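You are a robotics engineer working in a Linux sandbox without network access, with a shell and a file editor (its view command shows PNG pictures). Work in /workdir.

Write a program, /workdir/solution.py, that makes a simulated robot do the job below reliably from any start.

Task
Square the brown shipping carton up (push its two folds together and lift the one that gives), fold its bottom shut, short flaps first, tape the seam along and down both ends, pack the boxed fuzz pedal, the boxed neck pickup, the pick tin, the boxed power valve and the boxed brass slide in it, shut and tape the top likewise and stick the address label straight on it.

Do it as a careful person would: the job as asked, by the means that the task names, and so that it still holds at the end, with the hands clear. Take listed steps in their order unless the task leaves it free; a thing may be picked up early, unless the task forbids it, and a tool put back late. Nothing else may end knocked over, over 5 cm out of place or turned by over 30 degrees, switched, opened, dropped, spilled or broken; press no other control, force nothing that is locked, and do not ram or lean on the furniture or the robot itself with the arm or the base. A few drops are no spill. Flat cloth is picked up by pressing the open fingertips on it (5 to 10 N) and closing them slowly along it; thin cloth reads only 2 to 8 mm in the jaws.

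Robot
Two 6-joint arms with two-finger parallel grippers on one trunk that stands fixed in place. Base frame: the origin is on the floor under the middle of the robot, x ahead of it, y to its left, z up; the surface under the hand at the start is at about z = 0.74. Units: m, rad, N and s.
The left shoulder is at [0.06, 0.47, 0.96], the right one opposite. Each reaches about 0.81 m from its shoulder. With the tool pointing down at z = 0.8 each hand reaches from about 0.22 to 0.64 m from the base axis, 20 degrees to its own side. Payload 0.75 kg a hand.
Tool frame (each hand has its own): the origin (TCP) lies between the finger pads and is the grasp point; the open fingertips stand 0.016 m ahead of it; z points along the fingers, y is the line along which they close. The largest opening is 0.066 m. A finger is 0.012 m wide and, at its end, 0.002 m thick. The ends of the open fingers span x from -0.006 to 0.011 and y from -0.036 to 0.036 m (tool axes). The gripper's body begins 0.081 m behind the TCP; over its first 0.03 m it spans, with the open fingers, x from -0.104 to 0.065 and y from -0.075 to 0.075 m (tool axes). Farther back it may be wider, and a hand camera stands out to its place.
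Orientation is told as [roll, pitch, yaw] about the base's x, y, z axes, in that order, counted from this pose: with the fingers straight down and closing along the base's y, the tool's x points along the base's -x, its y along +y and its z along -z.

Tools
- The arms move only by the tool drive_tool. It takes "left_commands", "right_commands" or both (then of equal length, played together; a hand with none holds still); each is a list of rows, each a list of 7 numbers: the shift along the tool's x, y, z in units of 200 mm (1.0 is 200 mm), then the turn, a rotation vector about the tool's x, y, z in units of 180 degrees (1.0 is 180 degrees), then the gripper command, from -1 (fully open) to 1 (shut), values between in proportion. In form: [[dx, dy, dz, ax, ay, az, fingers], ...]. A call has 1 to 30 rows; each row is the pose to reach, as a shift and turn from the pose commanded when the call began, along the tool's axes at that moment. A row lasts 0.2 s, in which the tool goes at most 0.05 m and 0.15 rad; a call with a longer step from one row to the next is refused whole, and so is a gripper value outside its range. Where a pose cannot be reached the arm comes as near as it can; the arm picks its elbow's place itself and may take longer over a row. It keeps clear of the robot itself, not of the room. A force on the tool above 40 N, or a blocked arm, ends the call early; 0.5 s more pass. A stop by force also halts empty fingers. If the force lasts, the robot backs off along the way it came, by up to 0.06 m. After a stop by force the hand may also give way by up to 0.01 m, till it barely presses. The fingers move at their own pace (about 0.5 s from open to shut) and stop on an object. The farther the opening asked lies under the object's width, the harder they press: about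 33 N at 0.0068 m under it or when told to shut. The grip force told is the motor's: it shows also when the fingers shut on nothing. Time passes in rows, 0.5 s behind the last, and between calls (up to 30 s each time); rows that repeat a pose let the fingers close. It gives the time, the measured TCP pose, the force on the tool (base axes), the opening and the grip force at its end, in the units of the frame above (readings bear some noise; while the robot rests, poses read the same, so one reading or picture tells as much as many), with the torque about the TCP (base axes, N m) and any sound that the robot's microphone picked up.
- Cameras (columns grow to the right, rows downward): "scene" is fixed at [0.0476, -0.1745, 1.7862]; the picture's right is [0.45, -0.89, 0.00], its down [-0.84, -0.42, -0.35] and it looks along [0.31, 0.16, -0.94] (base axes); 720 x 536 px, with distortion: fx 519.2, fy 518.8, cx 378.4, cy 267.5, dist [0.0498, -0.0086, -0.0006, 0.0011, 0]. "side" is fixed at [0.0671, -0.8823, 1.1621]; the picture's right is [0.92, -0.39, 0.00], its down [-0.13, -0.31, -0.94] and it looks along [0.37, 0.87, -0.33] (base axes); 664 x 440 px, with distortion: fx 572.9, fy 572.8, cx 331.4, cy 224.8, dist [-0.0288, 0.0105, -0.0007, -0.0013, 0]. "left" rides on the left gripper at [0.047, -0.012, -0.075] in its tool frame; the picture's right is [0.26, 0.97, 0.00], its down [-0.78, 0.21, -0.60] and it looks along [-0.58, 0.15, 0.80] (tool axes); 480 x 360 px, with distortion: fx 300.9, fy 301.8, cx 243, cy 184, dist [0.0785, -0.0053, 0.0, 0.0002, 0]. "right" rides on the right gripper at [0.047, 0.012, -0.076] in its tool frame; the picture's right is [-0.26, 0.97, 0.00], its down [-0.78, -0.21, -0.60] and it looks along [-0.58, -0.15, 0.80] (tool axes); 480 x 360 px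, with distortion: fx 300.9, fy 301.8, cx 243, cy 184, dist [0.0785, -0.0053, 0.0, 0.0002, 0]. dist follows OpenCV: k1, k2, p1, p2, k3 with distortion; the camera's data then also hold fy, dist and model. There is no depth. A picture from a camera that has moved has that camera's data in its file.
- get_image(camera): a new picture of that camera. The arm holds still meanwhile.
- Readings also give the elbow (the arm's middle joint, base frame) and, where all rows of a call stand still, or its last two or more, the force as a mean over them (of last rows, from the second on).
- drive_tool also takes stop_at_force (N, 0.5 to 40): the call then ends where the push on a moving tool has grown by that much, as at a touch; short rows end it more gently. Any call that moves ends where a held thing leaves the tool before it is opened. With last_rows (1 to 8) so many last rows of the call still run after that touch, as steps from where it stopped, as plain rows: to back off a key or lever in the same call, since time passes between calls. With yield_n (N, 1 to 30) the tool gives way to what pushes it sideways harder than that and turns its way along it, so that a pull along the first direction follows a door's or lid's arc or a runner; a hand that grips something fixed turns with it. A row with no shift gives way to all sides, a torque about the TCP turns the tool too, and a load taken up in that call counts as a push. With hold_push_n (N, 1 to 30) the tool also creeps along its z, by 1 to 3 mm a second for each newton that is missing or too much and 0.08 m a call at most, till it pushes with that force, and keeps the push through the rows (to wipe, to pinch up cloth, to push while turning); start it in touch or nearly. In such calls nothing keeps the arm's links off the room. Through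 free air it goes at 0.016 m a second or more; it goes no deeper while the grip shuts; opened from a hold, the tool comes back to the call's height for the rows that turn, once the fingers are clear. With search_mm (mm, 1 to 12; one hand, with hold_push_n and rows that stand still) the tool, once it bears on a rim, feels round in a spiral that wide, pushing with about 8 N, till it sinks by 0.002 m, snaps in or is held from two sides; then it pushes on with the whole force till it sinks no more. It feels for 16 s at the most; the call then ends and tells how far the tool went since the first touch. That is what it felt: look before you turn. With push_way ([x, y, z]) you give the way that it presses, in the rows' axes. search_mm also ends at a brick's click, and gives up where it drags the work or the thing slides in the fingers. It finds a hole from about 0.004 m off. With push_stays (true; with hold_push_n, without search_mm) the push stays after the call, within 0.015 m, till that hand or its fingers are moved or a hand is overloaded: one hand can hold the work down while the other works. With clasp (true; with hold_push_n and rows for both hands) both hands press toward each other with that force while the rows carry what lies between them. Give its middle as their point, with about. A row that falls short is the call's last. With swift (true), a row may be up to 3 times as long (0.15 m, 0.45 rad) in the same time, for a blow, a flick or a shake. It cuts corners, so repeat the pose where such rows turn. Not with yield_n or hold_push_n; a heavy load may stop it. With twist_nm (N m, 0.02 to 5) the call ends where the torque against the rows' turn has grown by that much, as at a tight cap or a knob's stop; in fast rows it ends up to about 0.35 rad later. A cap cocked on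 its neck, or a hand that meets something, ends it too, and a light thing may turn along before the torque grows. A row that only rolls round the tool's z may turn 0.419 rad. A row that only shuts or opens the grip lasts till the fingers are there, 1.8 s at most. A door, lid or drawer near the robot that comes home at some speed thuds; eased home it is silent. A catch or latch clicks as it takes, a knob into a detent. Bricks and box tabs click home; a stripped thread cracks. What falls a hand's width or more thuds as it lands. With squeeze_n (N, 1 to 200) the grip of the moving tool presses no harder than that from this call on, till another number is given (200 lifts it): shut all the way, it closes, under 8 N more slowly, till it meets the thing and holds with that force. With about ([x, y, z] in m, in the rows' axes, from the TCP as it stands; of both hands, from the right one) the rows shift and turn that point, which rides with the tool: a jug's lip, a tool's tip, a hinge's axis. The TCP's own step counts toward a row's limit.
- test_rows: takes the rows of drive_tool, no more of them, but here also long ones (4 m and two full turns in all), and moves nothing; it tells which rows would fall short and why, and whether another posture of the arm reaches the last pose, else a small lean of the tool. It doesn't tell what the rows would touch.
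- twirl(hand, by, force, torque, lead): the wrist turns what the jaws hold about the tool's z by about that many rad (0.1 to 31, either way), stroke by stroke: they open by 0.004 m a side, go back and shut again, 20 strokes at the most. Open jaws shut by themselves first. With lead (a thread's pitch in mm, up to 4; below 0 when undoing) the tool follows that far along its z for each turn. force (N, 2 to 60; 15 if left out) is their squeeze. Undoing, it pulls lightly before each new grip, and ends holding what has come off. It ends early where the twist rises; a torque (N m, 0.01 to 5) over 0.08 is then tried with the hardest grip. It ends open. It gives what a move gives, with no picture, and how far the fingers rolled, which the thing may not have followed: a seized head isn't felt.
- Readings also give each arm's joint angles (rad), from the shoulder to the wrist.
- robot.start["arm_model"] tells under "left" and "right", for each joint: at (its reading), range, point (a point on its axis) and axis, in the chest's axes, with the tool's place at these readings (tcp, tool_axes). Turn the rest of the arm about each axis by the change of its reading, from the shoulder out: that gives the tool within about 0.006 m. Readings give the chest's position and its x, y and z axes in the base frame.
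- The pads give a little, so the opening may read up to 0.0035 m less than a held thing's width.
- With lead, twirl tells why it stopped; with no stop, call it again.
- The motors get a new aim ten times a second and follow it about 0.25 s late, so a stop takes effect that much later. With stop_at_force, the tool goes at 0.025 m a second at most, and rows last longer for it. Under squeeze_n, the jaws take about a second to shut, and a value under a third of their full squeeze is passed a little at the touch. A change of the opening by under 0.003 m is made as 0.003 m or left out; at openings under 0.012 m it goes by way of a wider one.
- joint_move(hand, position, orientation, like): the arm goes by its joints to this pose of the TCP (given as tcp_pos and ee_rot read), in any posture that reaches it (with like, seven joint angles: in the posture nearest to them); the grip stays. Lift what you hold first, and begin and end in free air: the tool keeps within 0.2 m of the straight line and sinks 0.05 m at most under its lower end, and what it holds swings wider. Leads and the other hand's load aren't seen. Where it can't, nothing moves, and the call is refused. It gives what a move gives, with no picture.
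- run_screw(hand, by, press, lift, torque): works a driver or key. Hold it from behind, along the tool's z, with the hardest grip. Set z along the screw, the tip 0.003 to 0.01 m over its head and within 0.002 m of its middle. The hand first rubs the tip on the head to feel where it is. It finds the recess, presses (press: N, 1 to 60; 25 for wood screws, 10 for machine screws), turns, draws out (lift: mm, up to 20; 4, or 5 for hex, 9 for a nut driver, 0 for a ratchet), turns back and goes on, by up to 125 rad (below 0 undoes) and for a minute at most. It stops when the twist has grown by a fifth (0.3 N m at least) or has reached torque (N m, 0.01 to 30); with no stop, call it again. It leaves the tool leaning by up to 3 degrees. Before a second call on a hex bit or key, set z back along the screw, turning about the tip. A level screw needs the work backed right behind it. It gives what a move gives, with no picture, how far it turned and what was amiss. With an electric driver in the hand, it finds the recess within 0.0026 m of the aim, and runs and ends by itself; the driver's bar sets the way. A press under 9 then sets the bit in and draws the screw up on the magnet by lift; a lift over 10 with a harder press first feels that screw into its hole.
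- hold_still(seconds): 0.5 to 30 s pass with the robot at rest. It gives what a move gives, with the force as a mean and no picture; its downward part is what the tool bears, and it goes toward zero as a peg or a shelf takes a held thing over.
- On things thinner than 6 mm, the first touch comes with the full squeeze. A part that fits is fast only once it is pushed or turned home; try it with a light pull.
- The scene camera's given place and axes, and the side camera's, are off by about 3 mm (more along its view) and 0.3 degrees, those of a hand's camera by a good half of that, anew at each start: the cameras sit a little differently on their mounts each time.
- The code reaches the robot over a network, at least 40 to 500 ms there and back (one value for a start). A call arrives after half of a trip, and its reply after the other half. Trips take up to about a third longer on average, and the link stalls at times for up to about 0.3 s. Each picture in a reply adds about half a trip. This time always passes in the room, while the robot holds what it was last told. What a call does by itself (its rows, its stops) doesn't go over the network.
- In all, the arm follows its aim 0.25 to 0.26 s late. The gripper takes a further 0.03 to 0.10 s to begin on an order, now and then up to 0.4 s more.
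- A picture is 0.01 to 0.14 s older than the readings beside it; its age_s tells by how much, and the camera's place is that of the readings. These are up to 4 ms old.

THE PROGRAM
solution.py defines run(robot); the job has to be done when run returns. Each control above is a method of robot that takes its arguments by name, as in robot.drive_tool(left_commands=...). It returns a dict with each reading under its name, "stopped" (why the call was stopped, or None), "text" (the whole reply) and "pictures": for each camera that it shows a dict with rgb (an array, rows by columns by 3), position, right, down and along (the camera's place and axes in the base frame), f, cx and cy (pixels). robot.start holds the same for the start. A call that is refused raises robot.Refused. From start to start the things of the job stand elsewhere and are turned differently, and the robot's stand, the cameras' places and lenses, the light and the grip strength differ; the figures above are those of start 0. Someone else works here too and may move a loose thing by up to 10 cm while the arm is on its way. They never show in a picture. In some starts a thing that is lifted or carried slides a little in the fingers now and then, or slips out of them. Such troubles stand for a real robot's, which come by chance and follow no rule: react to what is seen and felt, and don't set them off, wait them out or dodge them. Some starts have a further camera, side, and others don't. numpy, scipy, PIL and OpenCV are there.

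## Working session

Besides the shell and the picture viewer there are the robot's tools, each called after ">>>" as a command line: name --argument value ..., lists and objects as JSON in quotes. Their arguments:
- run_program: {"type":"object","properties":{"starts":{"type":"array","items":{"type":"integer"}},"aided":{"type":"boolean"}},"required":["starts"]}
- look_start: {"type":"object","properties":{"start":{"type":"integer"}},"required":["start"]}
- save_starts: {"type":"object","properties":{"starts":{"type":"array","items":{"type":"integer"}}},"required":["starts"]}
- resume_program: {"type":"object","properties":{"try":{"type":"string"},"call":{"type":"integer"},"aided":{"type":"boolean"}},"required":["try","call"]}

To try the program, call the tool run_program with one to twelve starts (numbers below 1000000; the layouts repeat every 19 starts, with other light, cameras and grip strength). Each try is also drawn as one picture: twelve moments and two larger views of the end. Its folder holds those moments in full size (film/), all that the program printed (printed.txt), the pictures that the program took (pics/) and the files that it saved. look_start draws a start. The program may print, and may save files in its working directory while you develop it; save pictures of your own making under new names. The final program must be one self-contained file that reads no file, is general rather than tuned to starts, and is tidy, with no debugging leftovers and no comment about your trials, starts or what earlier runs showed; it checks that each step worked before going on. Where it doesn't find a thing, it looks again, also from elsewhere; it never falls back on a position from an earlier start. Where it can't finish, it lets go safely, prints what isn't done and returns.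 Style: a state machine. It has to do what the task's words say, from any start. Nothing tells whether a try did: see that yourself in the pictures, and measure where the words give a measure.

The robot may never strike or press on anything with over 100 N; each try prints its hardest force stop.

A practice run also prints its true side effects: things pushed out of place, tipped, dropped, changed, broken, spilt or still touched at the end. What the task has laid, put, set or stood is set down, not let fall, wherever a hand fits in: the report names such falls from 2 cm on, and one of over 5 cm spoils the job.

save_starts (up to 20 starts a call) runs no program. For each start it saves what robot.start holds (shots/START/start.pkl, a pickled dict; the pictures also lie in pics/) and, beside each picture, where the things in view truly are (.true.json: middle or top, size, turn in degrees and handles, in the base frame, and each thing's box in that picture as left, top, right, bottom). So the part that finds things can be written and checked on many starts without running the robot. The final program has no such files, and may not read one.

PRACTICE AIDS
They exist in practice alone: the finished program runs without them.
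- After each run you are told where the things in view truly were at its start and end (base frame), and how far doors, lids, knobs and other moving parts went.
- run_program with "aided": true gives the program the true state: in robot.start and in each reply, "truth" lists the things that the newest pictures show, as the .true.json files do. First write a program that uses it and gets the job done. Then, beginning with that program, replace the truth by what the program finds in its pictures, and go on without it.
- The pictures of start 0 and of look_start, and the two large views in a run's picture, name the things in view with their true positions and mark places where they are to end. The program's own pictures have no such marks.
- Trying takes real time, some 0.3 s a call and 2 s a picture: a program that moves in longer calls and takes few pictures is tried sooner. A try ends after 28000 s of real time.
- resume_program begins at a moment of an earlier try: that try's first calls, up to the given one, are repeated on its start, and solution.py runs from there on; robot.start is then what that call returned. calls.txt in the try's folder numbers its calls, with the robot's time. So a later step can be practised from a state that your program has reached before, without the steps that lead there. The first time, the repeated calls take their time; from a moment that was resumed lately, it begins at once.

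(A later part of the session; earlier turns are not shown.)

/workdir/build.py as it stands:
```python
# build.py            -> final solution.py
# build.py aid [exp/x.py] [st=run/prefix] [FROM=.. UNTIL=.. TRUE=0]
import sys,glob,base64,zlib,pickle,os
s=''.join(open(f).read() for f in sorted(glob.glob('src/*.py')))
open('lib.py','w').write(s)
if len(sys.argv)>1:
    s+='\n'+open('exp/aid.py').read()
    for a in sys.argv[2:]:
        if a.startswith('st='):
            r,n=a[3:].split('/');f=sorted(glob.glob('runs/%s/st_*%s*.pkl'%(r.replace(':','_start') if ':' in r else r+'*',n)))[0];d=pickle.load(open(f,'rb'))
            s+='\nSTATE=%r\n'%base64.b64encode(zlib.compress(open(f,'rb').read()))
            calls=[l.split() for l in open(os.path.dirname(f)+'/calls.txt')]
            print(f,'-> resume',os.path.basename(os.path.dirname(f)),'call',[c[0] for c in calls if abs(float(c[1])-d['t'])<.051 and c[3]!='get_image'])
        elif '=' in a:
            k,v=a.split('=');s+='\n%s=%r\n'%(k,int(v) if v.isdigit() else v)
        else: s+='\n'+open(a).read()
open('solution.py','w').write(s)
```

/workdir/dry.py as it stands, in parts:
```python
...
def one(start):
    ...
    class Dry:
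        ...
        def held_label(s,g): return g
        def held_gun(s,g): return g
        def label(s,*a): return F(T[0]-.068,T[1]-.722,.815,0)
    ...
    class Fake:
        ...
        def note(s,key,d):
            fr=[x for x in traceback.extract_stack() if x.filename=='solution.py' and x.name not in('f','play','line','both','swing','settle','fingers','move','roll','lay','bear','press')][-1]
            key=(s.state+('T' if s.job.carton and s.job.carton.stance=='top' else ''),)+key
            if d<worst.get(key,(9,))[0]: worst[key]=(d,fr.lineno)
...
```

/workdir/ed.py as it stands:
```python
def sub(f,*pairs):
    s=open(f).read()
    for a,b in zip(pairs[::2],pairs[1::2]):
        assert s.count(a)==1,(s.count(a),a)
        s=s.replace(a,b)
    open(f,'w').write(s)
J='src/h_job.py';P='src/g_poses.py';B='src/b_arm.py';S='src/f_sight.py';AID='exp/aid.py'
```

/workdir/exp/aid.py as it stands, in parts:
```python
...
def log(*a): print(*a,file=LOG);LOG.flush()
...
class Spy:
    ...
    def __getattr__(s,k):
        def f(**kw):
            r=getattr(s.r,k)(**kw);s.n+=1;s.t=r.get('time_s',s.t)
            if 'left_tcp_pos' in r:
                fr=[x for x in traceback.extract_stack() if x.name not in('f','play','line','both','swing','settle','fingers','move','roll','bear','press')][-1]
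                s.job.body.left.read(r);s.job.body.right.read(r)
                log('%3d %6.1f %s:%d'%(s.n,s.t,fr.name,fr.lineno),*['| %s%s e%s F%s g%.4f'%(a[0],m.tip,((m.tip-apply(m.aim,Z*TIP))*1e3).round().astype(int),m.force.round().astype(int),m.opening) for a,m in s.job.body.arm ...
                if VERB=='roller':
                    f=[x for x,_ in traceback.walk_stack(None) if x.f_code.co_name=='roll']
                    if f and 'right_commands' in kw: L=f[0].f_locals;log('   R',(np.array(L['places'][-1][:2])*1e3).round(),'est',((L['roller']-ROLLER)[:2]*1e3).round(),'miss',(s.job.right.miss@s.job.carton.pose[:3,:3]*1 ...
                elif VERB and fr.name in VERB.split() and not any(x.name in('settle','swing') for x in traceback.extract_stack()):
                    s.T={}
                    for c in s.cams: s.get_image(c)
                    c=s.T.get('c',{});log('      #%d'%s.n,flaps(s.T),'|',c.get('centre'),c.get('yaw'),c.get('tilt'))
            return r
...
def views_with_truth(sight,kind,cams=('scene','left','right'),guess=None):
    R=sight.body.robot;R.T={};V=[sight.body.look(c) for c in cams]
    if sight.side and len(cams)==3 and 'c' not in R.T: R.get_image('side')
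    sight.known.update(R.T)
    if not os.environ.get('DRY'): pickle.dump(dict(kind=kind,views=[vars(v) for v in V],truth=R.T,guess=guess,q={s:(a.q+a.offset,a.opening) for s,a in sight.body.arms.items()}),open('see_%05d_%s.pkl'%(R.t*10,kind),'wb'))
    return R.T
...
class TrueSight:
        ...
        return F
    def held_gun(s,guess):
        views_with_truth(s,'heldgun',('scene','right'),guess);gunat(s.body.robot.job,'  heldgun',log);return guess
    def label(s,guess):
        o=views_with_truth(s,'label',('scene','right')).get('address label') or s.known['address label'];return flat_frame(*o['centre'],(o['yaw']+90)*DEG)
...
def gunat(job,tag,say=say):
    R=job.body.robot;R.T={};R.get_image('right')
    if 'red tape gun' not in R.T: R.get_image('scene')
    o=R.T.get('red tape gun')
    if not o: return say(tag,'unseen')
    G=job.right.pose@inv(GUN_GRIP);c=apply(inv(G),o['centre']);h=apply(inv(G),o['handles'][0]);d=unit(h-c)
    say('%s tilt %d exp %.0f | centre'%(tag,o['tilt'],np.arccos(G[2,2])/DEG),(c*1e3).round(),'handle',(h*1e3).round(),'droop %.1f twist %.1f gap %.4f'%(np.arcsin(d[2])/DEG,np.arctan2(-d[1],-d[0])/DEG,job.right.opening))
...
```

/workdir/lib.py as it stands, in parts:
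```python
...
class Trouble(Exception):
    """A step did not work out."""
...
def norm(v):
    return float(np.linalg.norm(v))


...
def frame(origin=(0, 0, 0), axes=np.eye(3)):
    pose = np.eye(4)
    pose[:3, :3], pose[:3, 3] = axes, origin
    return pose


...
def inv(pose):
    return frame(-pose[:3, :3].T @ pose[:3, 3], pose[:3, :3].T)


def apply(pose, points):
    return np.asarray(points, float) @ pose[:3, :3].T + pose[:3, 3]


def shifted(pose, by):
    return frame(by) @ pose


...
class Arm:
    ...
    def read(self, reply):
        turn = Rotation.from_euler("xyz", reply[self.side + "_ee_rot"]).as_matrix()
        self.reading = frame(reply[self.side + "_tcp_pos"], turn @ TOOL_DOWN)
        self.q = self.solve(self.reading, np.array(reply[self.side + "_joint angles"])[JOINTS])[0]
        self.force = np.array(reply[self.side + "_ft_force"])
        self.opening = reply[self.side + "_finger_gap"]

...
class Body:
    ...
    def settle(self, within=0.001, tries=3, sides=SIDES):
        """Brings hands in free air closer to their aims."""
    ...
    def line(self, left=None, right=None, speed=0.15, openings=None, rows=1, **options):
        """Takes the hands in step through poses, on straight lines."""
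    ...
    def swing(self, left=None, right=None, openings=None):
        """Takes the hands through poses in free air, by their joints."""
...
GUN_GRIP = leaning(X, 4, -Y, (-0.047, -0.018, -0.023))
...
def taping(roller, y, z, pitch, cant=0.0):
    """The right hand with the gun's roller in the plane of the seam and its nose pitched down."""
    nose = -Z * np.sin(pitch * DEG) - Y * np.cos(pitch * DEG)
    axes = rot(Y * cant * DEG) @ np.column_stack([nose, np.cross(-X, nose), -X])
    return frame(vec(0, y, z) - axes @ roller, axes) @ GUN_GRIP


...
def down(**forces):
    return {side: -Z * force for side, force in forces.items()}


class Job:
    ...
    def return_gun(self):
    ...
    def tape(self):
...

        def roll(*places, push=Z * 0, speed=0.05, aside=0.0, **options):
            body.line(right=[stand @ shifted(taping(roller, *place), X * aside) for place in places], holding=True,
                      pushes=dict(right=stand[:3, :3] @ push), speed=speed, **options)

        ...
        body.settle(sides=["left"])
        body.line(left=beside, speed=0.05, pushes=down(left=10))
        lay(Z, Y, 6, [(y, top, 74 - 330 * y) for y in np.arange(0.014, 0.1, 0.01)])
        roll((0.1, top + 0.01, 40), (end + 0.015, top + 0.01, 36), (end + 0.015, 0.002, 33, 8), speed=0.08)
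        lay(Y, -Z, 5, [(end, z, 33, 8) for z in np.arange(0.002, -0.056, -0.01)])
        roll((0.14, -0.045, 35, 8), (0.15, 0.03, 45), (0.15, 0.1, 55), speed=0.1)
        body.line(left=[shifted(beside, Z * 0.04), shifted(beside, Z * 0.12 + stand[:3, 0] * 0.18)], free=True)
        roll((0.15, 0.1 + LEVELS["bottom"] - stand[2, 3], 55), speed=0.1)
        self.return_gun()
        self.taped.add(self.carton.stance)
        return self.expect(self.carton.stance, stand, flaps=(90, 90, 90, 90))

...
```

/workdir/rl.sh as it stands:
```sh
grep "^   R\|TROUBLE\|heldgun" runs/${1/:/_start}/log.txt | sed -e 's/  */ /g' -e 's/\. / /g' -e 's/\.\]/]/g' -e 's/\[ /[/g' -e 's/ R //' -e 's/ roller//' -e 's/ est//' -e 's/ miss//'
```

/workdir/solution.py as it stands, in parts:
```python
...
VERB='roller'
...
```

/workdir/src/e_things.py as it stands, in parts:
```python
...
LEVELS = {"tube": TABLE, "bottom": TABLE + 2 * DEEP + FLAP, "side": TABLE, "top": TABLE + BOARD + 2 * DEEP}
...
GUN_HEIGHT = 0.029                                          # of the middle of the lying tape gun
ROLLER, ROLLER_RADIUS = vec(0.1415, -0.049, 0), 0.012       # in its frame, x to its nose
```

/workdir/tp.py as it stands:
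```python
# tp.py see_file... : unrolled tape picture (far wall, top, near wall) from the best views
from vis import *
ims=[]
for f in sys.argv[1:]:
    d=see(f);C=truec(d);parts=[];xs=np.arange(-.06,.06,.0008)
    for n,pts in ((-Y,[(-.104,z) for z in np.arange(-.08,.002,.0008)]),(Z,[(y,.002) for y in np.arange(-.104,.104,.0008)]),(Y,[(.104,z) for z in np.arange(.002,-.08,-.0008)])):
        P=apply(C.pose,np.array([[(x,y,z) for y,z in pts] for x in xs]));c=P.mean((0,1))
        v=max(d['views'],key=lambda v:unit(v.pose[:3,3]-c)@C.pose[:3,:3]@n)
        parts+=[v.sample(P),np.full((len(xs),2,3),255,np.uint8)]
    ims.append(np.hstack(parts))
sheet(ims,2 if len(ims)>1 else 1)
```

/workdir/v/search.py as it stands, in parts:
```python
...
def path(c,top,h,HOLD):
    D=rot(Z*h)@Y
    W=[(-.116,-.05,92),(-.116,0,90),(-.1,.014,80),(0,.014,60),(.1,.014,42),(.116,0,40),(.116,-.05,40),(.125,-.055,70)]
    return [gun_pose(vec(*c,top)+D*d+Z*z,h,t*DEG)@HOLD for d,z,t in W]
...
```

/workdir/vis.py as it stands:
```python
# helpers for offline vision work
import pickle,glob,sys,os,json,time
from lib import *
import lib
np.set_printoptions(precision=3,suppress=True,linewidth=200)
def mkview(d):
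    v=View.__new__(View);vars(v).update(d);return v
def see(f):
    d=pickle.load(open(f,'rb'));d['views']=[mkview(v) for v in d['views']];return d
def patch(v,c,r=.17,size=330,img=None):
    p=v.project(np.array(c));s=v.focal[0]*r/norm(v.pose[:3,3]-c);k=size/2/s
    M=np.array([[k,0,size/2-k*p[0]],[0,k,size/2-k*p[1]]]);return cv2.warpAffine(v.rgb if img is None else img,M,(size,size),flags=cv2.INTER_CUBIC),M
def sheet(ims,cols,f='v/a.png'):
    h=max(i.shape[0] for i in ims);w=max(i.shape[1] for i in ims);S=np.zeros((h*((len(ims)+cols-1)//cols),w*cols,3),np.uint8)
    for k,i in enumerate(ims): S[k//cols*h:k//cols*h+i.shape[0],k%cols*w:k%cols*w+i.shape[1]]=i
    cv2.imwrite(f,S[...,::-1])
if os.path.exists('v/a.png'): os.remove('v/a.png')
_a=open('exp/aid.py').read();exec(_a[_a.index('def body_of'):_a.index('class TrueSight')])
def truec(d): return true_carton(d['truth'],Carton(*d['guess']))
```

View /workdir/v/a.png

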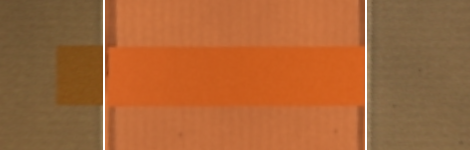

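```bash
cd /workdir
python3 - <<'E'
from ed import *
s=open(J).read()
i=s.index("        def roll(*places, push=Z * 0");j=s.index("        self.return_gun()\n        self.taped")
s=s[:i]+'''        def roll(*places, push=Z * 0, twist=0.0, aside=0.0, speed=0.08, **options):
            body.line(right=[stand @ shifted(taping(roller + Y * twist, *place), X * aside) for place in places],
                      pushes=dict(right=stand[:3, :3] @ push), holding=True, speed=speed, **options)

        def hover(*places, **options):
            roll(*places, speed=0.12, free=True, **options)
            body.settle(0.002, sides=["right"])

        def press(place, normal, push, aside=0.0):
            """Rolls to a place on a face, and learns where the roller is from how the hand is held off."""
            face = (stand @ taping(roller, *place) @ inv(GUN_GRIP))[:3, :3].T @ stand[:3, :3] @ normal
            give = np.sign(face[1]) * TWIST
            for _ in range(4):
                twist = give * (arm.opening - shut)
                roll(place, push=push, twist=twist, aside=aside, speed=0.05, rows=2)
                proud = arm.miss @ stand[:3, :3] @ normal
                roller[:2] -= face[:2] * np.clip(proud + face[1] * (give * (arm.opening - shut) - twist), -0.008, 0.008)
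                if abs(proud) < 0.002:
                    break

        def lay(normal, way, *places):
            """Presses the tape on stretch by stretch, harder wherever it is not heard to come off the roll."""
            force, silent = 6, 0
            for place in places:
                body.sounds = []
                for more, on in ((0, 0), (0.7, 0), (1.4, -0.007), (2.1, 0.005)):
                    press(np.add(place, (*way[1:] * on, 0, 0)), normal, way - normal * (force + more))
                    if "rip" in body.sounds:
                        force, silent = min(7.5, force + more), 0
                        break
                else:
                    silent += 1
                if silent > 1:
                    raise Trouble("the tape does not take")

        arm, roller, shut = self.right, ROLLER.copy(), self.right.opening
        ready = stand @ taping(roller, -0.085, 0.05 + LEVELS["bottom"] - stand[2, 3], 86)
        body.line(right=shifted(ready, -stand[:3, 0] * 0.1), speed=0.12, holding=True)
        self.sight.held_gun(arm.pose @ inv(GUN_GRIP))
        hover((-0.085, top + 0.02, 86), aside=-0.045)
        press((-0.085, top, 86), Z, -Z * 3, -0.045)
        roll((-0.085, top + 0.015, 86), (-0.135, top + 0.015, 90), speed=0.12, aside=-0.045)
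        hover((-0.135, -0.045, 92))
        lay(-Y, Z, *((-end, z, 96 - 100 * (z + 0.085), 0) for z in (-0.045, -0.026, -0.008)))
        roll((-end - 0.006, -0.008, 86), (-end - 0.006, top + 0.012, 80), (-0.094, top + 0.012, 76))
        lay(Z, Y, *((y, top, 76, 0) for y in np.linspace(-0.094, -0.01, 5)))
        body.line(left=shifted(astride, Z * 0.03 + along * 0.02), speed=0.06)
        body.swing(left=[shifted(astride, Z * 0.07 + along * 0.06 + stand[:3, 0] * 0.1),
                         shifted(beside, Z * 0.04 + stand[:3, 0] * 0.03)])
        body.line(left=shifted(beside, Z * 0.015), free=True)
        body.settle(sides=["left"])
        body.line(left=beside, speed=0.05, pushes=down(left=10))
        lay(Z, Y, *((y, top, 76 - 120 * y, 0) for y in np.linspace(0.011, 0.092, 5)))
        roll((0.095, top + 0.012, 62), (end + 0.015, top + 0.012, 40))
        hover((end + 0.015, -0.006, 31, 8))
        lay(Y, -Z, *((end, z, 31 - 50 * z, 8) for z in (-0.006, -0.026, -0.045)))
        roll((0.135, -0.04, 35, 8), (0.15, 0.03, 45), (0.15, 0.1, 55), speed=0.1)
        body.line(left=[shifted(beside, Z * 0.04), shifted(beside, Z * 0.12 + stand[:3, 0] * 0.18)], free=True)
        roll((0.15, 0.1 + LEVELS["bottom"] - stand[2, 3], 55), speed=0.1)
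'''+s[j:]
open(J,'w').write(s)
sub('src/e_things.py',"ROLLER, ROLLER_RADIUS =","TWIST = 11.7                                                # the roller's give for each unit that the jaws are forced open\nROLLER, ROLLER_RADIUS =")
sub(AID,"'move','roll','bear','press')][-1]\n                s.job","'move','roll','bear','press','hover')][-1]\n                s.job","'est',((L['roller']-ROLLER)[:2]*1e3).round()","'f%.1f'%norm(L['push']),((L['roller']-ROLLER)[:2]*1e3).round()")
sub('dry.py',"'bear','press')","'bear','press','hover')")
E
python3 build.py aid st=078:13/3166_tape VERB=roller UNTIL=lay_down && python3 dry.py 13
```

```text
runs/078_start13/st_03166_tape.pkl -> resume 078_start13 call ['190']
start 13 [0.43  0.222] dry ok: 119 s, 57 calls
```

>>> resume_program --try "078_start13" --call 190 --aided true

```text
start 13: the program ran to its end; ended at 403 s after 86 calls; force stops 0; side effects: mo carton back bottom is still touched; mo carton front bottom is still touched; mo gun is still touched; picture: runs/082_start13/film.png
truly, at the start (base frame, m): brown shipping carton middle [0.441, -0.011, 0.742], turned -88.0 degrees; boxed fuzz pedal middle [0.515, 0.257, 0.768], turned -88.0 degrees; brown shipping carton inside top [0.396, -0.012, 0.813], turned -88.0 degrees; boxed neck pickup middle [0.432, 0.262, 0.759], turned -93.0 degrees; pick tin middle [0.35, 0.272, 0.754], turned -85.0 degrees; boxed power valve middle [0.495, 0.159, 0.762], turned 1.0 degrees; boxed brass slide middle [0.365, 0.17, 0.759], turned -4.0 degrees; address label middle [0.362, -0.5, 0.815], turned -90.0 degrees; brown shipping carton back bottom flap middle [0.358, -0.153, 0.751], turned to 0.0 degrees (shut 90.0, open 0.0); order tray middle [0.43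, 0.222, 0.746], turned -90.0 degrees; brown shipping carton back wall middle [0.445, -0.151, 0.751], turned to 178.0 degrees (shut 90.0, open 0.0); brown shipping carton front bottom flap middle [0.354, -0.013, 0.742], turned to 0.0 degrees (shut 90.0, open 0.0); brown shipping carton left bottom flap middle [0.357, 0.017, 0.748], turned to 0.0 degrees (shut 90.0, open 0.0); brown shipping carton left wall middle [0.44, 0.019, 0.748], turned to 2.0 degrees (shut 90.0, open 0.0); brown shipping carton back top flap middle [0.531, -0.148, 0.751], turned to 0.0 degrees (shut 90.0, open 0.0); brown shipping carton front top flap middle [0.527, -0.009, 0.742], turned to 0.0 degrees (shut 90.0, open 0.0)
truly, at the end (base frame, m): brown shipping carton middle [0.349, -0.103, 0.861], turned -25.0 degrees; boxed fuzz pedal middle [0.517, 0.254, 0.768], turned -87.0 degrees; brown shipping carton inside top [0.379, -0.038, 0.906], turned -25.0 degrees; boxed neck pickup middle [0.434, 0.257, 0.759], turned -92.0 degrees; pick tin middle [0.352, 0.266, 0.754], turned -84.0 degrees; boxed power valve middle [0.499, 0.156, 0.762], turned 2.0 degrees; boxed brass slide middle [0.369, 0.164, 0.759], turned -3.0 degrees; address label middle [0.362, -0.5, 0.815], turned -90.0 degrees; brown shipping carton left bottom flap middle [0.319, -0.011, 0.908], turned to 90.0 degrees (shut 90.0, open 0.0); brown shipping carton left wall middle [0.287, 0.005, 0.861], turned to 89.5 degrees (shut 90.0, open 0.0); red tape gun middle [0.455, -0.07, 1.076], turned -6.0 degrees; brown shipping carton back bottom flap middle [0.395, -0.006, 0.912], turned to 90.3 degrees (shut 90.0, open 0.0); brown shipping carton front bottom flap middle [0.364, -0.071, 0.912], turned to 90.3 degrees (shut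 90.0, open 0.0); brown shipping carton back wall middle [0.41, 0.027, 0.861], turned to 90.5 degrees (shut 90.0, open 0.0); brown shipping carton left top flap middle [0.287, 0.005, 0.779], turned to 0.0 degrees (shut 90.0, open 0.0); brown shipping carton right bottom flap middle [0.439, -0.066, 0.908], turned to 90.0 degrees (shut 90.0, open 0.0)
truly, parts that move: brown shipping carton back bottom flap turns from 90 (shut) to 0 (open) degrees: 0 at the start, 0 to 90.4 on the way, 90.3 at the end; brown shipping carton back wall turns from 90 (shut) to 0 (open) degrees: 178 at the start, 90.4 to 178 on the way, 90.5 at the end; brown shipping carton front bottom flap turns from 90 (shut) to 0 (open) degrees: 0 at the start, 0 to 90.3 on the way, 90.3 at the end; brown shipping carton left bottom flap turns from 90 (shut) to 0 (open) degrees: 0 at the start, 0 to 90 on the way, 90 at the end; brown shipping carton left wall turns from 90 (shut) to 0 (open) degrees: 2 at the start, 2 to 89.6 on the way, 89.5 at the end; brown shipping carton back top flap turns from 90 (shut) to 0 (open) degrees: 0 at the start, -1.1 to 0.1 on the way, -0.2 at the end; brown shipping carton front top flap turns from 90 (shut) to 0 (open) degrees: 0 at the start, 0 to 0 on the way, 0 at the end; brown shipping carton right bottom flap turns from 90 (shut) to 0 (open) degrees: 86.6 at the start, 86.6 to 90 on the way, 90 at the end
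TROUBLE the tape does not take [('tape', 1099), ('lay', 1087)]
  @ 86  backB=90 backW=90 frontB=90 leftB=90 leftW=90 rightB=90 | [0.349, -0.103, 0.861] -25.0 90
```

```bash
cd /workdir && bash rl.sh 082:13; python3 tp.py $(ls runs/082_start13/see*carton* | tail -1); ls runs/078_start17/st*tape*; python3 build.py aid st=078:17/_tape.pkl VERB=roller UNTIL=lay_down
```

```text
 heldgun tilt 94 exp 89 | centre [7 -1 -2] handle [-86 -17 6] droop 5.0 twist 9.8 gap 0.0217
[-85 34] f0.0 [0 0] [-2 -4] [-34 -83 23] p87 g21.7 
[-85 14] f3.0 [0 0] [-1 8] [-29 -84 14] p86 g21.7 
[-85 14] f3.0 [8 -1] [1 0] [-32 -81 15] p87 g21.7 
[-135 28] f0.0 [8 -1] [-1 -0] [-33 -132 31] p91 g21.7 
[-135 -45] f0.0 [8 -1] [1 1] [14 -132 -43] p92 g21.7 
[-115 -45] f6.1 [8 -1] [7 1] [17 -116 -46] p92 g22.3 
[-115 -45] f6.1 [8 -0] [8 2] [18 -117 -46] p90 g22.6 
[-115 -45] f6.1 [8 5] [7 3] [17 -117 -48] p87 g23.2 
[-115 -45] f6.1 [8 5] [5 3] [15 -115 -47] p86 g23.5 
[-115 -45] f6.8 [8 6] [8 2] [15 -116 -50] p84 g24.4 
[-115 -45] f6.8 [8 3] [5 2] [17 -116 -50] p83 g24.9 
[-115 -45] f6.8 [8 3] [5 3] [17 -116 -49] p81 g25.2 
[-115 -45] f6.8 [8 5] [3 2] [14 -116 -50] p80 g25.5 
[-115 -52] f7.5 [8 4] [6 5] [17 -117 -54] p78 g26.4 
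[-115 -52] f7.5 [8 -0] [3 1] [14 -117 -58] p77 g26.7 
[-115 -52] f7.5 [8 -0] [1 1] [15 -117 -58] p77 g26.7 
[-115 -40] f8.2 [8 1] [4 0] [11 -116 -47] p76 g27.3 rip
[-115 -40] f8.2 [8 -2] [4 2] [11 -114 -45] p76 g27.8 
[-115 -40] f8.2 [8 -4] [1 2] [11 -114 -45] p76 g27.8 
[-115 -26] f7.6 [8 -3] [1 -0] [10 -114 -33] p73 g27.8 rip
[-115 -8] f7.6 [8 -2] [1 -1] [9 -115 -15] p71 g27.8 rip
[-94 26] f0.0 [8 -1] [-0 -1] [20 -97 17] p76 g21.7 
[-94 14] f6.1 [8 -1] [-0 9] [20 -97 15] p76 g21.7 
[-94 14] f6.1 [16 -3] [4 1] [18 -93 15] p76 g21.7 
[-94 14] f6.8 [17 -3] [4 0] [18 -93 15] p76 g21.7 
[-101 14] f7.5 [17 -3] [9 -0] [20 -91 14] p78 g21.7 
[-89 14] f8.2 [17 -3] [-0 -0] [15 -90 15] p76 g21.7 
[-73 14] f6.1 [16 -3] [2 0] [15 -73 15] p76 g21.7 
[-73 14] f6.8 [16 -3] [2 0] [15 -73 15] p76 g21.7 
[-80 14] f7.5 [16 -3] [8 -0] [16 -72 14] p77 g21.7 
[-68 14] f8.2 [16 -3] [-1 0] [14 -69 15] p76 g21.7 
TROUBLE the tape does not take [('tape', 1099), ('lay', 1087)]
runs/078_start17/st_02259_turn_to_tape.pkl
runs/078_start17/st_02451_tape.pklls: cannot access 'runs/082_start13/see*carton*': No such file or directory
Traceback (most recent call last):
  File "/workdir/tp.py", line 11, in <module>
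    sheet(ims,2 if len(ims)>1 else 1)
    ~~~~~^^^^^^^^^^^^^^^^^^^^^^^^^^^^
  File "/workdir/vis.py", line 14, in sheet
    h=max(i.shape[0] for i in ims);w=max(i.shape[1] for i in ims);S=np.zeros((h*((len(ims)+cols-1)//cols),w*cols,3),np.uint8)
ValueError: max() iterable argument is empty
Traceback (most recent call last):
  File "/workdir/build.py", line 10, in <module>
    r,n=a[3:].split('/');f=sorted(glob.glob('runs/%s/st_*%s*.pkl'%(r.replace(':','_start') if ':' in r else r+'*',n)))[0];d=pickle.load(open(f,'rb'))
                           ~~~~~~~~~~~~~~~~~~~~~~~~~~~~~~~~~~~~~~~~~~~~~~~~~~~~~~~~~~~~~~~~~~~~~~~~~~~~~~~~~~~~~~~~~~~^^^
IndexError: list index out of range
```

```bash
cd /workdir && python3 - <<'E'
from ed import *
sub(J,'''        def hover(*places, **options):
            roll(*places, speed=0.12, free=True, **options)
            body.settle(0.002, sides=["right"])
''','''        def hover(place):
            roll(place, speed=0.12, free=True)
            body.settle(0.002, sides=["right"])

        def line_up(place):
            """Holds the roller over the seam, and sees from the other hand how far it hangs to the side."""
            hover(place)
            roller[2] -= self.sight.roller(stand, arm.pose @ inv(GUN_GRIP) @ frame(roller - ROLLER))
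''',
'''        self.sight.held_gun(arm.pose @ inv(GUN_GRIP))
        hover((-0.085, top + 0.02, 86), aside=-0.045)
''','''        line_up((-0.085, top + 0.025, 86))
        roll((-0.085, top + 0.02, 86), aside=-0.045)
''',
'''        roll((-end - 0.006, -0.008, 86), (-end - 0.006, top + 0.012, 80), (-0.094, top + 0.012, 76))
''','''        roll((-end - 0.006, -0.008, 86), (-end - 0.006, top + 0.012, 80))
        line_up((-0.094, top + 0.012, 76))
''')
sub(AID,'''    def held_gun(s,guess):
        views_with_truth(s,'heldgun',('scene','right'),guess);gunat(s.body.robot.job,'  heldgun',log);return guess
''','''    def roller(s,stand,guess):
        T=views_with_truth(s,'roller',('left','scene'),(stand,guess));o=T['red tape gun'];C=inv(stand);c=apply(C,o['centre']);h=apply(C,o['handles'][0])
        x=c[0]+(c-h)[0]*1.5-apply(C@guess,ROLLER)[0];log('  heldgun lateral %.1f'%(x*1e3));return x
''')
sub('dry.py',"def held_gun(s,g): return g","def roller(s,*a): return 0")
E
cat > exp/x3.py <<'E'
_taping=taping
def taping(roller,y,z,*a):
    f=[x for x,_ in traceback.walk_stack(None) if x.f_code.co_name=='lay'];off=0
    if f and z>.01 and -.085<f[0].f_locals['place'][0]<0:
        L=f[0].f_locals;off=(.024-L['more']/.7*.006)*(1 if L['place'][0]<-.04 else -1)
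    return shifted(_taping(roller,y,z,*a),X*off)
E
python3 build.py aid exp/x3.py st=078:13/3166_tape VERB=roller UNTIL=lay_down && python3 dry.py 13
```

```text
runs/078_start13/st_03166_tape.pkl -> resume 078_start13 call ['190']
start 13 [0.43  0.222] dry ok: 122 s, 59 calls
```

>>> resume_program --try "078_start13" --call 190 --aided true

```text
start 13: the program ran to its end; ended at 406 s after 88 calls; force stops 0; side effects: mo carton back bottom is still touched; mo carton front bottom is still touched; mo gun is still touched; picture: runs/083_start13/film.png
truly, at the start (base frame, m): brown shipping carton middle [0.441, -0.011, 0.742], turned -88.0 degrees; boxed fuzz pedal middle [0.515, 0.257, 0.768], turned -88.0 degrees; brown shipping carton inside top [0.396, -0.012, 0.813], turned -88.0 degrees; boxed neck pickup middle [0.432, 0.262, 0.759], turned -93.0 degrees; pick tin middle [0.35, 0.272, 0.754], turned -85.0 degrees; boxed power valve middle [0.495, 0.159, 0.762], turned 1.0 degrees; boxed brass slide middle [0.365, 0.17, 0.759], turned -4.0 degrees; address label middle [0.362, -0.5, 0.815], turned -90.0 degrees; brown shipping carton back bottom flap middle [0.358, -0.153, 0.751], turned to 0.0 degrees (shut 90.0, open 0.0); order tray middle [0.43, 0.222, 0.746], turned -90.0 degrees; brown shipping carton back wall middle [0.445, -0.151, 0.751], turned to 178.0 degrees (shut 90.0, open 0.0); brown shipping carton front bottom flap middle [0.354, -0.013, 0.742], turned to 0.0 degrees (shut 90.0, open 0.0); brown shipping carton left bottom flap middle [0.357, 0.017, 0.748], turned to 0.0 degrees (shut 90.0, open 0.0); brown shipping carton left wall middle [0.44, 0.019, 0.748], turned to 2.0 degrees (shut 90.0, open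 0.0); brown shipping carton back top flap middle [0.531, -0.148, 0.751], turned to 0.0 degrees (shut 90.0, open 0.0); brown shipping carton front top flap middle [0.527, -0.009, 0.742], turned to 0.0 degrees (shut 90.0, open 0.0)
truly, at the end (base frame, m): brown shipping carton middle [0.349, -0.103, 0.861], turned -25.0 degrees; boxed fuzz pedal middle [0.517, 0.254, 0.768], turned -87.0 degrees; brown shipping carton inside top [0.379, -0.038, 0.906], turned -25.0 degrees; boxed neck pickup middle [0.434, 0.257, 0.759], turned -92.0 degrees; pick tin middle [0.352, 0.266, 0.754], turned -84.0 degrees; boxed power valve middle [0.499, 0.156, 0.762], turned 2.0 degrees; boxed brass slide middle [0.369, 0.164, 0.759], turned -3.0 degrees; address label middle [0.362, -0.5, 0.815], turned -90.0 degrees; brown shipping carton left bottom flap middle [0.319, -0.01, 0.908], turned to 90.0 degrees (shut 90.0, open 0.0); brown shipping carton left wall middle [0.287, 0.005, 0.861], turned to 89.6 degrees (shut 90.0, open 0.0); red tape gun middle [0.386, -0.061, 1.075], turned -27.0 degrees; brown shipping carton back bottom flap middle [0.395, -0.006, 0.912], turned to 90.3 degrees (shut 90.0, open 0.0); brown shipping carton front bottom flap middle [0.364, -0.071, 0.912], turned to 90.3 degrees (shut 90.0, open 0.0); brown shipping carton back wall middle [0.41, 0.027, 0.861], turned to 90.4 degrees (shut 90.0, open 0.0); brown shipping carton left top flap middle [0.287, 0.005, 0.779], turned to 0.0 degrees (shut 90.0, open 0.0); brown shipping carton right bottom flap middle [0.439, -0.066, 0.908], turned to 90.0 degrees (shut 90.0, open 0.0)
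truly, parts that move: brown shipping carton back bottom flap turns from 90 (shut) to 0 (open) degrees: 0 at the start, 0 to 90.3 on the way, 90.3 at the end; brown shipping carton back wall turns from 90 (shut) to 0 (open) degrees: 178 at the start, 90.3 to 178 on the way, 90.4 at the end; brown shipping carton front bottom flap turns from 90 (shut) to 0 (open) degrees: 0 at the start, 0 to 90.3 on the way, 90.3 at the end; brown shipping carton left bottom flap turns from 90 (shut) to 0 (open) degrees: 0 at the start, 0 to 90 on the way, 90 at the end; brown shipping carton left wall turns from 90 (shut) to 0 (open) degrees: 2 at the start, 2 to 89.7 on the way, 89.6 at the end; brown shipping carton back top flap turns from 90 (shut) to 0 (open) degrees: 0 at the start, -0.4 to 0 on the way, -0.4 at the end; brown shipping carton front top flap turns from 90 (shut) to 0 (open) degrees: 0 at the start, 0 to 0 on the way, 0 at the end; brown shipping carton right bottom flap turns from 90 (shut) to 0 (open) degrees: 86.6 at the start, 86.6 to 90 on the way, 90 at the end
TROUBLE the tape does not take [('tape', 1105), ('lay', 1092)]
  @ 88  backB=90 backW=90 frontB=90 leftB=90 leftW=90 rightB=90 | [0.349, -0.103, 0.861] -25.0 90
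```

```bash
cd /workdir && bash rl.sh 083:13; python3 tp.py $(ls runs/083_start13/see*carton* | tail -1); cp v/a.png v/b.png; python3 - <<'E'
from vis import *
ims=[see(f)['views'][0].rgb for f in sorted(glob.glob('runs/083_start13/see*roller*'))]
if os.path.exists('v/b.png'): ims.append(cv2.imread('v/b.png')[...,::-1])
sheet(ims,3)
E
```

```text
[-85 38] f0.0 [0 0] [1 -6] [4 -84 29] p86 g21.7 
 heldgun lateral 4.5
[-85 34] f0.0 [0 0] [-1 -1] [-44 -85 29] p86 g21.7 
[-85 14] f3.0 [0 0] [-2 4] [-44 -85 15] p86 g21.7 
[-85 14] f3.0 [4 -0] [-1 -0] [-45 -86 14] p86 g21.7 
[-135 28] f0.0 [4 -0] [-1 0] [-46 -134 29] p91 g21.7 
[-135 -45] f0.0 [4 -0] [-1 0] [1 -136 -44] p92 g21.7 
[-115 -45] f6.1 [4 -0] [10 0] [3 -116 -48] p92 g22.3 rip
[-115 -45] f6.1 [4 3] [10 1] [2 -117 -48] p89 g22.9 
[-115 -45] f6.1 [4 6] [8 2] [2 -117 -50] p86 g23.8 
[-115 -45] f6.1 [4 3] [5 2] [1 -115 -50] p85 g24.1 
[-115 -26] f6.1 [4 5] [6 -1] [2 -116 -34] p81 g24.6 rip
[-115 -26] f6.1 [4 6] [3 -0] [-1 -117 -34] p79 g24.9 
[-115 -26] f6.1 [4 5] [1 -0] [1 -116 -33] p80 g24.9 
[-115 -8] f6.1 [4 6] [3 -1] [-0 -117 -16] p77 g25.2 rip
[-115 -8] f6.1 [4 6] [1 -0] [-0 -116 -16] p77 g25.5 
[-122 26] f0.0 [4 3] [1 -2] [9 -120 16] p80 g21.7 
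[-94 26] f0.0 [4 3] [1 -1] [9 -91 17] p76 g21.7 
 heldgun lateral 8.1
[-94 14] f6.1 [4 3] [2 9] [6 -91 15] p76 g21.7 rip
[-94 14] f6.1 [12 1] [4 1] [1 -89 15] p77 g21.7 
[-73 14] f6.1 [12 1] [0 -1] [18 -72 14] p76 g21.7 rip
[-52 14] f6.1 [11 1] [1 -0] [17 -49 14] p77 g21.7 
[-52 14] f6.8 [11 1] [4 -0] [14 -44 14] p77 g21.7 rip
[-31 14] f6.8 [11 1] [4 0] [-30 -27 15] p76 g21.7 
[-31 14] f7.5 [11 1] [3 -1] [-29 -25 14] p77 g21.7 
[-38 14] f8.2 [10 1] [8 -0] [-24 -26 14] p78 g21.7 
[-26 14] f8.9 [10 1] [-1 -0] [-19 -24 14] p76 g21.7 
[-10 14] f6.8 [10 1] [2 0] [-39 -3 14] p77 g21.7 
[-10 14] f7.5 [10 1] [3 -0] [-30 -4 14] p77 g21.7 
[-17 14] f8.2 [10 1] [9 0] [-22 -5 14] p77 g21.7 
[-5 14] f8.9 [10 1] [-0 -0] [-21 -0 14] p77 g21.7 
TROUBLE the tape does not take [('tape', 1105), ('lay', 1092)]ls: cannot access 'runs/083_start13/see*carton*': No such file or directory
Traceback (most recent call last):
  File "/workdir/tp.py", line 11, in <module>
    sheet(ims,2 if len(ims)>1 else 1)
    ~~~~~^^^^^^^^^^^^^^^^^^^^^^^^^^^^
  File "/workdir/vis.py", line 14, in sheet
    h=max(i.shape[0] for i in ims);w=max(i.shape[1] for i in ims);S=np.zeros((h*((len(ims)+cols-1)//cols),w*cols,3),np.uint8)
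ValueError: max() iterable argument is empty
cp: cannot stat 'v/a.png': No such file or directory
```

View /workdir/v/a.png

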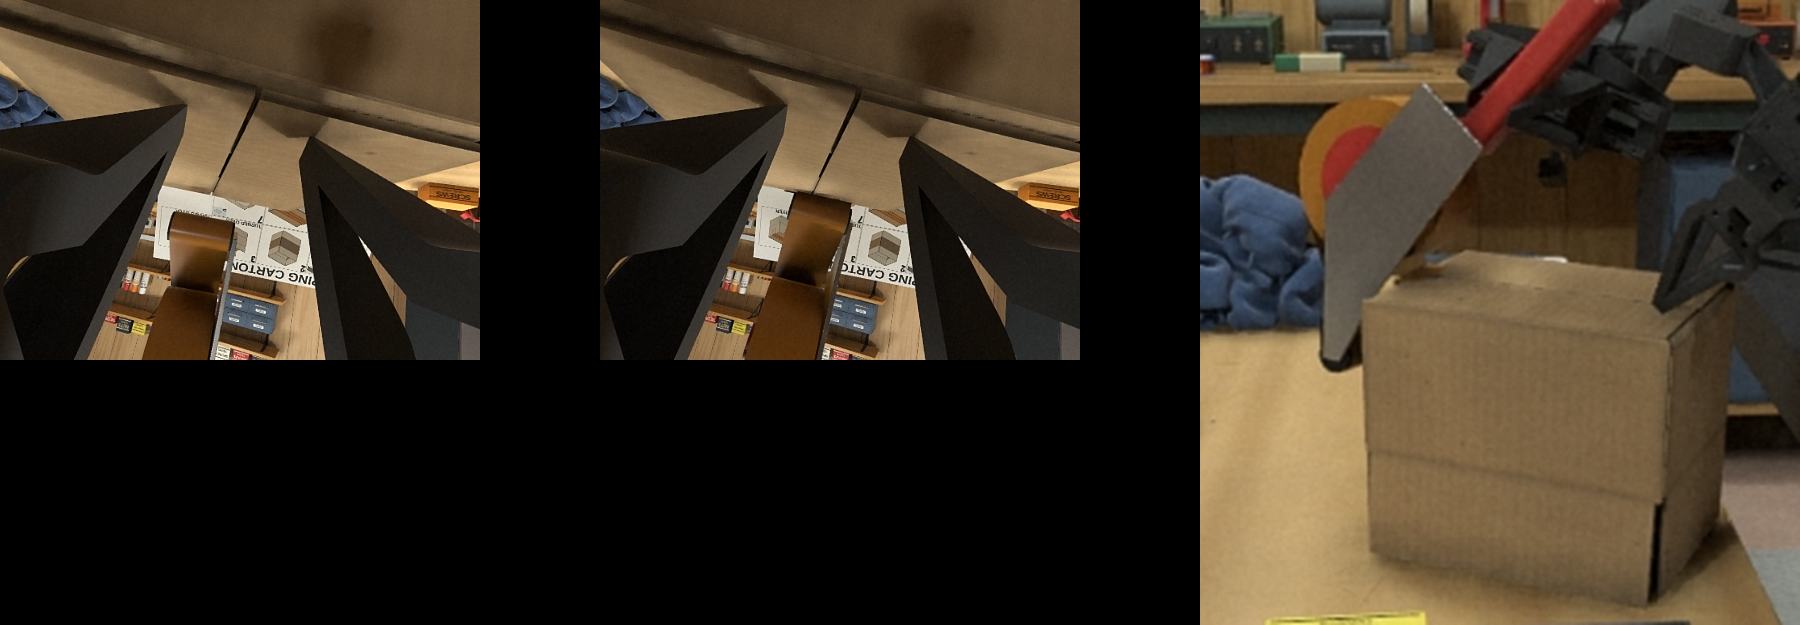

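```bash
cd /workdir && rm v/b.png
python3 - <<'E'
from ed import *
sub(J,'''                for more, on in ((0, 0), (0.7, 0), (1.4, -0.007), (2.1, 0.005)):
                    press(np.add(place, (*way[1:] * on, 0, 0)), normal, way - normal * (force + more))
                    if "rip" in body.sounds:
                        force, silent = min(7.5, force + more), 0
                        break
''','''                for more, on, aside in ((0, 0, 0), (0.7, 0.003, 0), (1, -0.007, 0.008), (1, 0, -0.008), (2, 0.005, 0)):
                    press(np.add(place, (*way[1:] * on, 0, 0)), normal, way - normal * (force + more), aside)
                    if "rip" in body.sounds:
                        force, silent = min(7, force + more), 0
                        roller[2] -= aside
                        break
''','''(-end - 0.006, top + 0.012, 80))
        line_up((-0.094, top + 0.012, 76))''','''(-end - 0.006, top + 0.02, 80))
        line_up((-0.094, top + 0.02, 76))''',
"96 - 100 * (z + 0.085), 0) for z in (-0.045, -0.026, -0.008)","86 - 140 * z, 0) for z in (-0.043, -0.023, -0.004)","hover((-0.135, -0.045, 92))","hover((-0.135, -0.043, 92))","roll((-end - 0.006, -0.008, 86)","roll((-end - 0.006, -0.004, 86)")
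E
python3 build.py aid st=078:13/3166_tape VERB=roller UNTIL=lay_down && python3 dry.py 13
```

```text
runs/078_start13/st_03166_tape.pkl -> resume 078_start13 call ['190']
start 13 [0.43  0.222] dry ok: 121 s, 59 calls
```

>>> resume_program --try "078_start13" --call 190 --aided true

```text
start 13: the program ran to its end; ended at 485 s after 136 calls; force stops 0; side effects: none; picture: runs/084_start13/film.png
truly, at the start (base frame, m): brown shipping carton middle [0.441, -0.011, 0.742], turned -88.0 degrees; boxed fuzz pedal middle [0.515, 0.257, 0.768], turned -88.0 degrees; brown shipping carton inside top [0.396, -0.012, 0.813], turned -88.0 degrees; boxed neck pickup middle [0.432, 0.262, 0.759], turned -93.0 degrees; pick tin middle [0.35, 0.272, 0.754], turned -85.0 degrees; boxed power valve middle [0.495, 0.159, 0.762], turned 1.0 degrees; boxed brass slide middle [0.365, 0.17, 0.759], turned -4.0 degrees; address label middle [0.362, -0.5, 0.815], turned -90.0 degrees; brown shipping carton back bottom flap middle [0.358, -0.153, 0.751], turned to 0.0 degrees (shut 90.0, open 0.0); order tray middle [0.43, 0.222, 0.746], turned -90.0 degrees; brown shipping carton back wall middle [0.445, -0.151, 0.751], turned to 178.0 degrees (shut 90.0, open 0.0); brown shipping carton front bottom flap middle [0.354, -0.013, 0.742], turned to 0.0 degrees (shut 90.0, open 0.0); brown shipping carton left bottom flap middle [0.357, 0.017, 0.748], turned to 0.0 degrees (shut 90.0, open 0.0); brown shipping carton left wall middle [0.44, 0.019, 0.748], turned to 2.0 degrees (shut 90.0, open 0.0); brown shipping carton back top flap middle [0.531, -0.148, 0.751], turned to 0.0 degrees (shut 90.0, open 0.0); brown shipping carton front top flap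 middle [0.527, -0.009, 0.742], turned to 0.0 degrees (shut 90.0, open 0.0)
truly, at the end (base frame, m): brown shipping carton middle [0.308, -0.037, 0.861], turned -87.0 degrees; boxed fuzz pedal middle [0.517, 0.254, 0.768], turned -87.0 degrees; brown shipping carton inside top [0.38, -0.033, 0.906], turned -87.0 degrees; boxed neck pickup middle [0.434, 0.257, 0.759], turned -92.0 degrees; pick tin middle [0.352, 0.266, 0.754], turned -84.0 degrees; boxed power valve middle [0.499, 0.156, 0.762], turned 2.0 degrees; boxed brass slide middle [0.369, 0.164, 0.759], turned -3.0 degrees; address label middle [0.362, -0.5, 0.815], turned -90.0 degrees; brown shipping carton left bottom flap middle [0.377, 0.033, 0.908], turned to 89.9 degrees (shut 90.0, open 0.0); brown shipping carton right bottom flap middle [0.384, -0.1, 0.908], turned to 89.9 degrees (shut 90.0, open 0.0); brown shipping carton left wall middle [0.375, 0.068, 0.861], turned to 89.6 degrees (shut 90.0, open 0.0); brown shipping carton right wall middle [0.385, -0.135, 0.861], turned to 89.6 degrees (shut 90.0, open 0.0); brown shipping carton front bottom flap middle [0.344, -0.035, 0.912], turned to 90.3 degrees (shut 90.0, open 0.0); brown shipping carton back bottom flap middle [0.416, -0.032, 0.912], turned to 90.3 degrees (shut 90.0, open 0.0); brown shipping carton left top flap middle [0.375, 0.068, 0.779], turned to 0.0 degrees (shut 90.0, open 0.0); brown shipping carton right top flap middle [0.385, -0.135, 0.779], turned to -0.0 degrees (shut 90.0, open 0.0)
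truly, parts that move: brown shipping carton back bottom flap turns from 90 (shut) to 0 (open) degrees: 0 at the start, 0 to 90.3 on the way, 90.3 at the end; brown shipping carton back wall turns from 90 (shut) to 0 (open) degrees: 178 at the start, 90.3 to 178 on the way, 90.4 at the end; brown shipping carton front bottom flap turns from 90 (shut) to 0 (open) degrees: 0 at the start, 0 to 90.3 on the way, 90.3 at the end; brown shipping carton left bottom flap turns from 90 (shut) to 0 (open) degrees: 0 at the start, 0 to 90 on the way, 89.9 at the end; brown shipping carton left wall turns from 90 (shut) to 0 (open) degrees: 2 at the start, 2 to 89.7 on the way, 89.6 at the end; brown shipping carton back top flap turns from 90 (shut) to 0 (open) degrees: 0 at the start, -1.3 to 0 on the way, -0.9 at the end; brown shipping carton front top flap turns from 90 (shut) to 0 (open) degrees: 0 at the start, 0 to 0 on the way, 0 at the end; brown shipping carton right bottom flap turns from 90 (shut) to 0 (open) degrees: 86.6 at the start, 86.6 to 90 on the way, 89.9 at the end
```

```bash
cd /workdir && bash rl.sh 084:13; python3 build.py aid st=078:17/2451_tape VERB=roller UNTIL=lay_down
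```

```text
[-85 38] f0.0 [0 0] [-1 -7] [2 -87 28] p85 g21.7 
 heldgun lateral 2.1
[-85 34] f0.0 [0 0] [-1 0] [-46 -86 29] p86 g21.7 
[-85 14] f3.0 [0 0] [-2 4] [-46 -86 14] p86 g21.7 
[-85 14] f3.0 [4 -0] [-2 0] [-48 -86 15] p86 g21.7 
[-135 28] f0.0 [4 -0] [-0 2] [-49 -135 30] p90 g21.7 
[-135 -43] f0.0 [4 -0] [0 2] [0 -134 -40] p93 g21.7 
[-115 -43] f6.1 [4 -0] [9 2] [1 -116 -44] p92 g22.3 rip
[-115 -43] f6.1 [4 2] [9 3] [3 -118 -45] p89 g22.9 
[-115 -43] f6.1 [4 4] [7 3] [3 -117 -46] p87 g23.5 
[-115 -43] f6.1 [4 4] [6 3] [3 -118 -46] p85 g24.1 
[-115 -23] f6.1 [4 3] [6 -0] [3 -116 -30] p81 g24.4 rip
[-115 -23] f6.1 [4 6] [4 1] [3 -116 -29] p80 g24.9 
[-115 -23] f6.1 [4 4] [3 1] [2 -117 -30] p78 g25.2 
[-115 -23] f6.1 [4 3] [1 1] [3 -116 -30] p78 g25.2 
[-115 -4] f6.1 [4 4] [2 -0] [2 -115 -11] p75 g25.5 rip
[-122 34] f0.0 [4 3] [0 -3] [12 -119 23] p80 g21.7 
[-94 34] f0.0 [4 3] [-0 -0] [12 -93 26] p76 g21.7 
 heldgun lateral 13.7
[-94 14] f6.1 [4 3] [3 9] [2 -88 15] p76 g21.7 rip
[-94 14] f6.1 [12 1] [4 0] [-1 -89 15] p76 g21.7 
[-73 14] f6.1 [12 1] [-0 -0] [-2 -72 15] p76 g21.7 rip
[-52 14] f6.1 [12 1] [1 -0] [-0 -48 15] p76 g21.7 rip
[-31 14] f6.1 [12 1] [0 -0] [-1 -28 15] p76 g21.7 rip
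[-10 14] f6.1 [12 1] [2 -0] [-2 -5 15] p76 g21.7 rip
[11 14] f6.1 [12 1] [2 -0] [-2 15 15] p75 g21.7 rip
[31 14] f6.1 [12 1] [3 0] [-1 38 14] p73 g21.7 rip
[52 14] f6.1 [12 1] [5 0] [-1 59 14] p71 g21.7 rip
[72 14] f6.1 [12 1] [1 -0] [-2 76 15] p67 g21.7 rip
[92 14] f6.1 [12 1] [3 -0] [-0 97 15] p65 g21.7 rip
[130 26] f0.0 [12 1] [-3 2] [-1 132 27] p39 g21.7 
[130 -6] f0.0 [12 1] [-2 2] [11 133 -6] p31 g21.7 
[115 -6] f6.1 [12 1] [-9 2] [9 115 -10] p32 g21.7 rip
[115 -6] f6.1 [5 -3] [-8 2] [0 114 -17] p35 g22.3 
[115 -6] f6.1 [2 -5] [-7 2] [-1 114 -18] p38 g23.2 rip
[115 -6] f6.1 [0 -6] [-7 -0] [-2 113 -17] p40 g23.8 rip
[115 -26] f6.1 [-2 -8] [-4 3] [-1 114 -32] p43 g24.4 rip
[115 -26] f6.1 [-2 -8] [-5 -1] [-3 113 -34] p44 g24.9 
[115 -26] f6.1 [-4 -9] [-4 -2] [-3 113 -33] p46 g25.2 
[115 -26] f6.1 [-6 -10] [-3 -3] [-2 112 -32] p47 g25.8 
[115 -45] f6.1 [-5 -10] [-0 2] [2 111 -41] p48 g25.8 rip
[150 100] f0.0 [-5 -10] [-2 -2] [8 165 74] p66 g24.4 snap
[150 100] f0.0 [-5 -10] [-1 -1] [7 168 75] p67 g24.4 
runs/078_start17/st_02451_tape.pkl -> resume 078_start17 call ['158']
```

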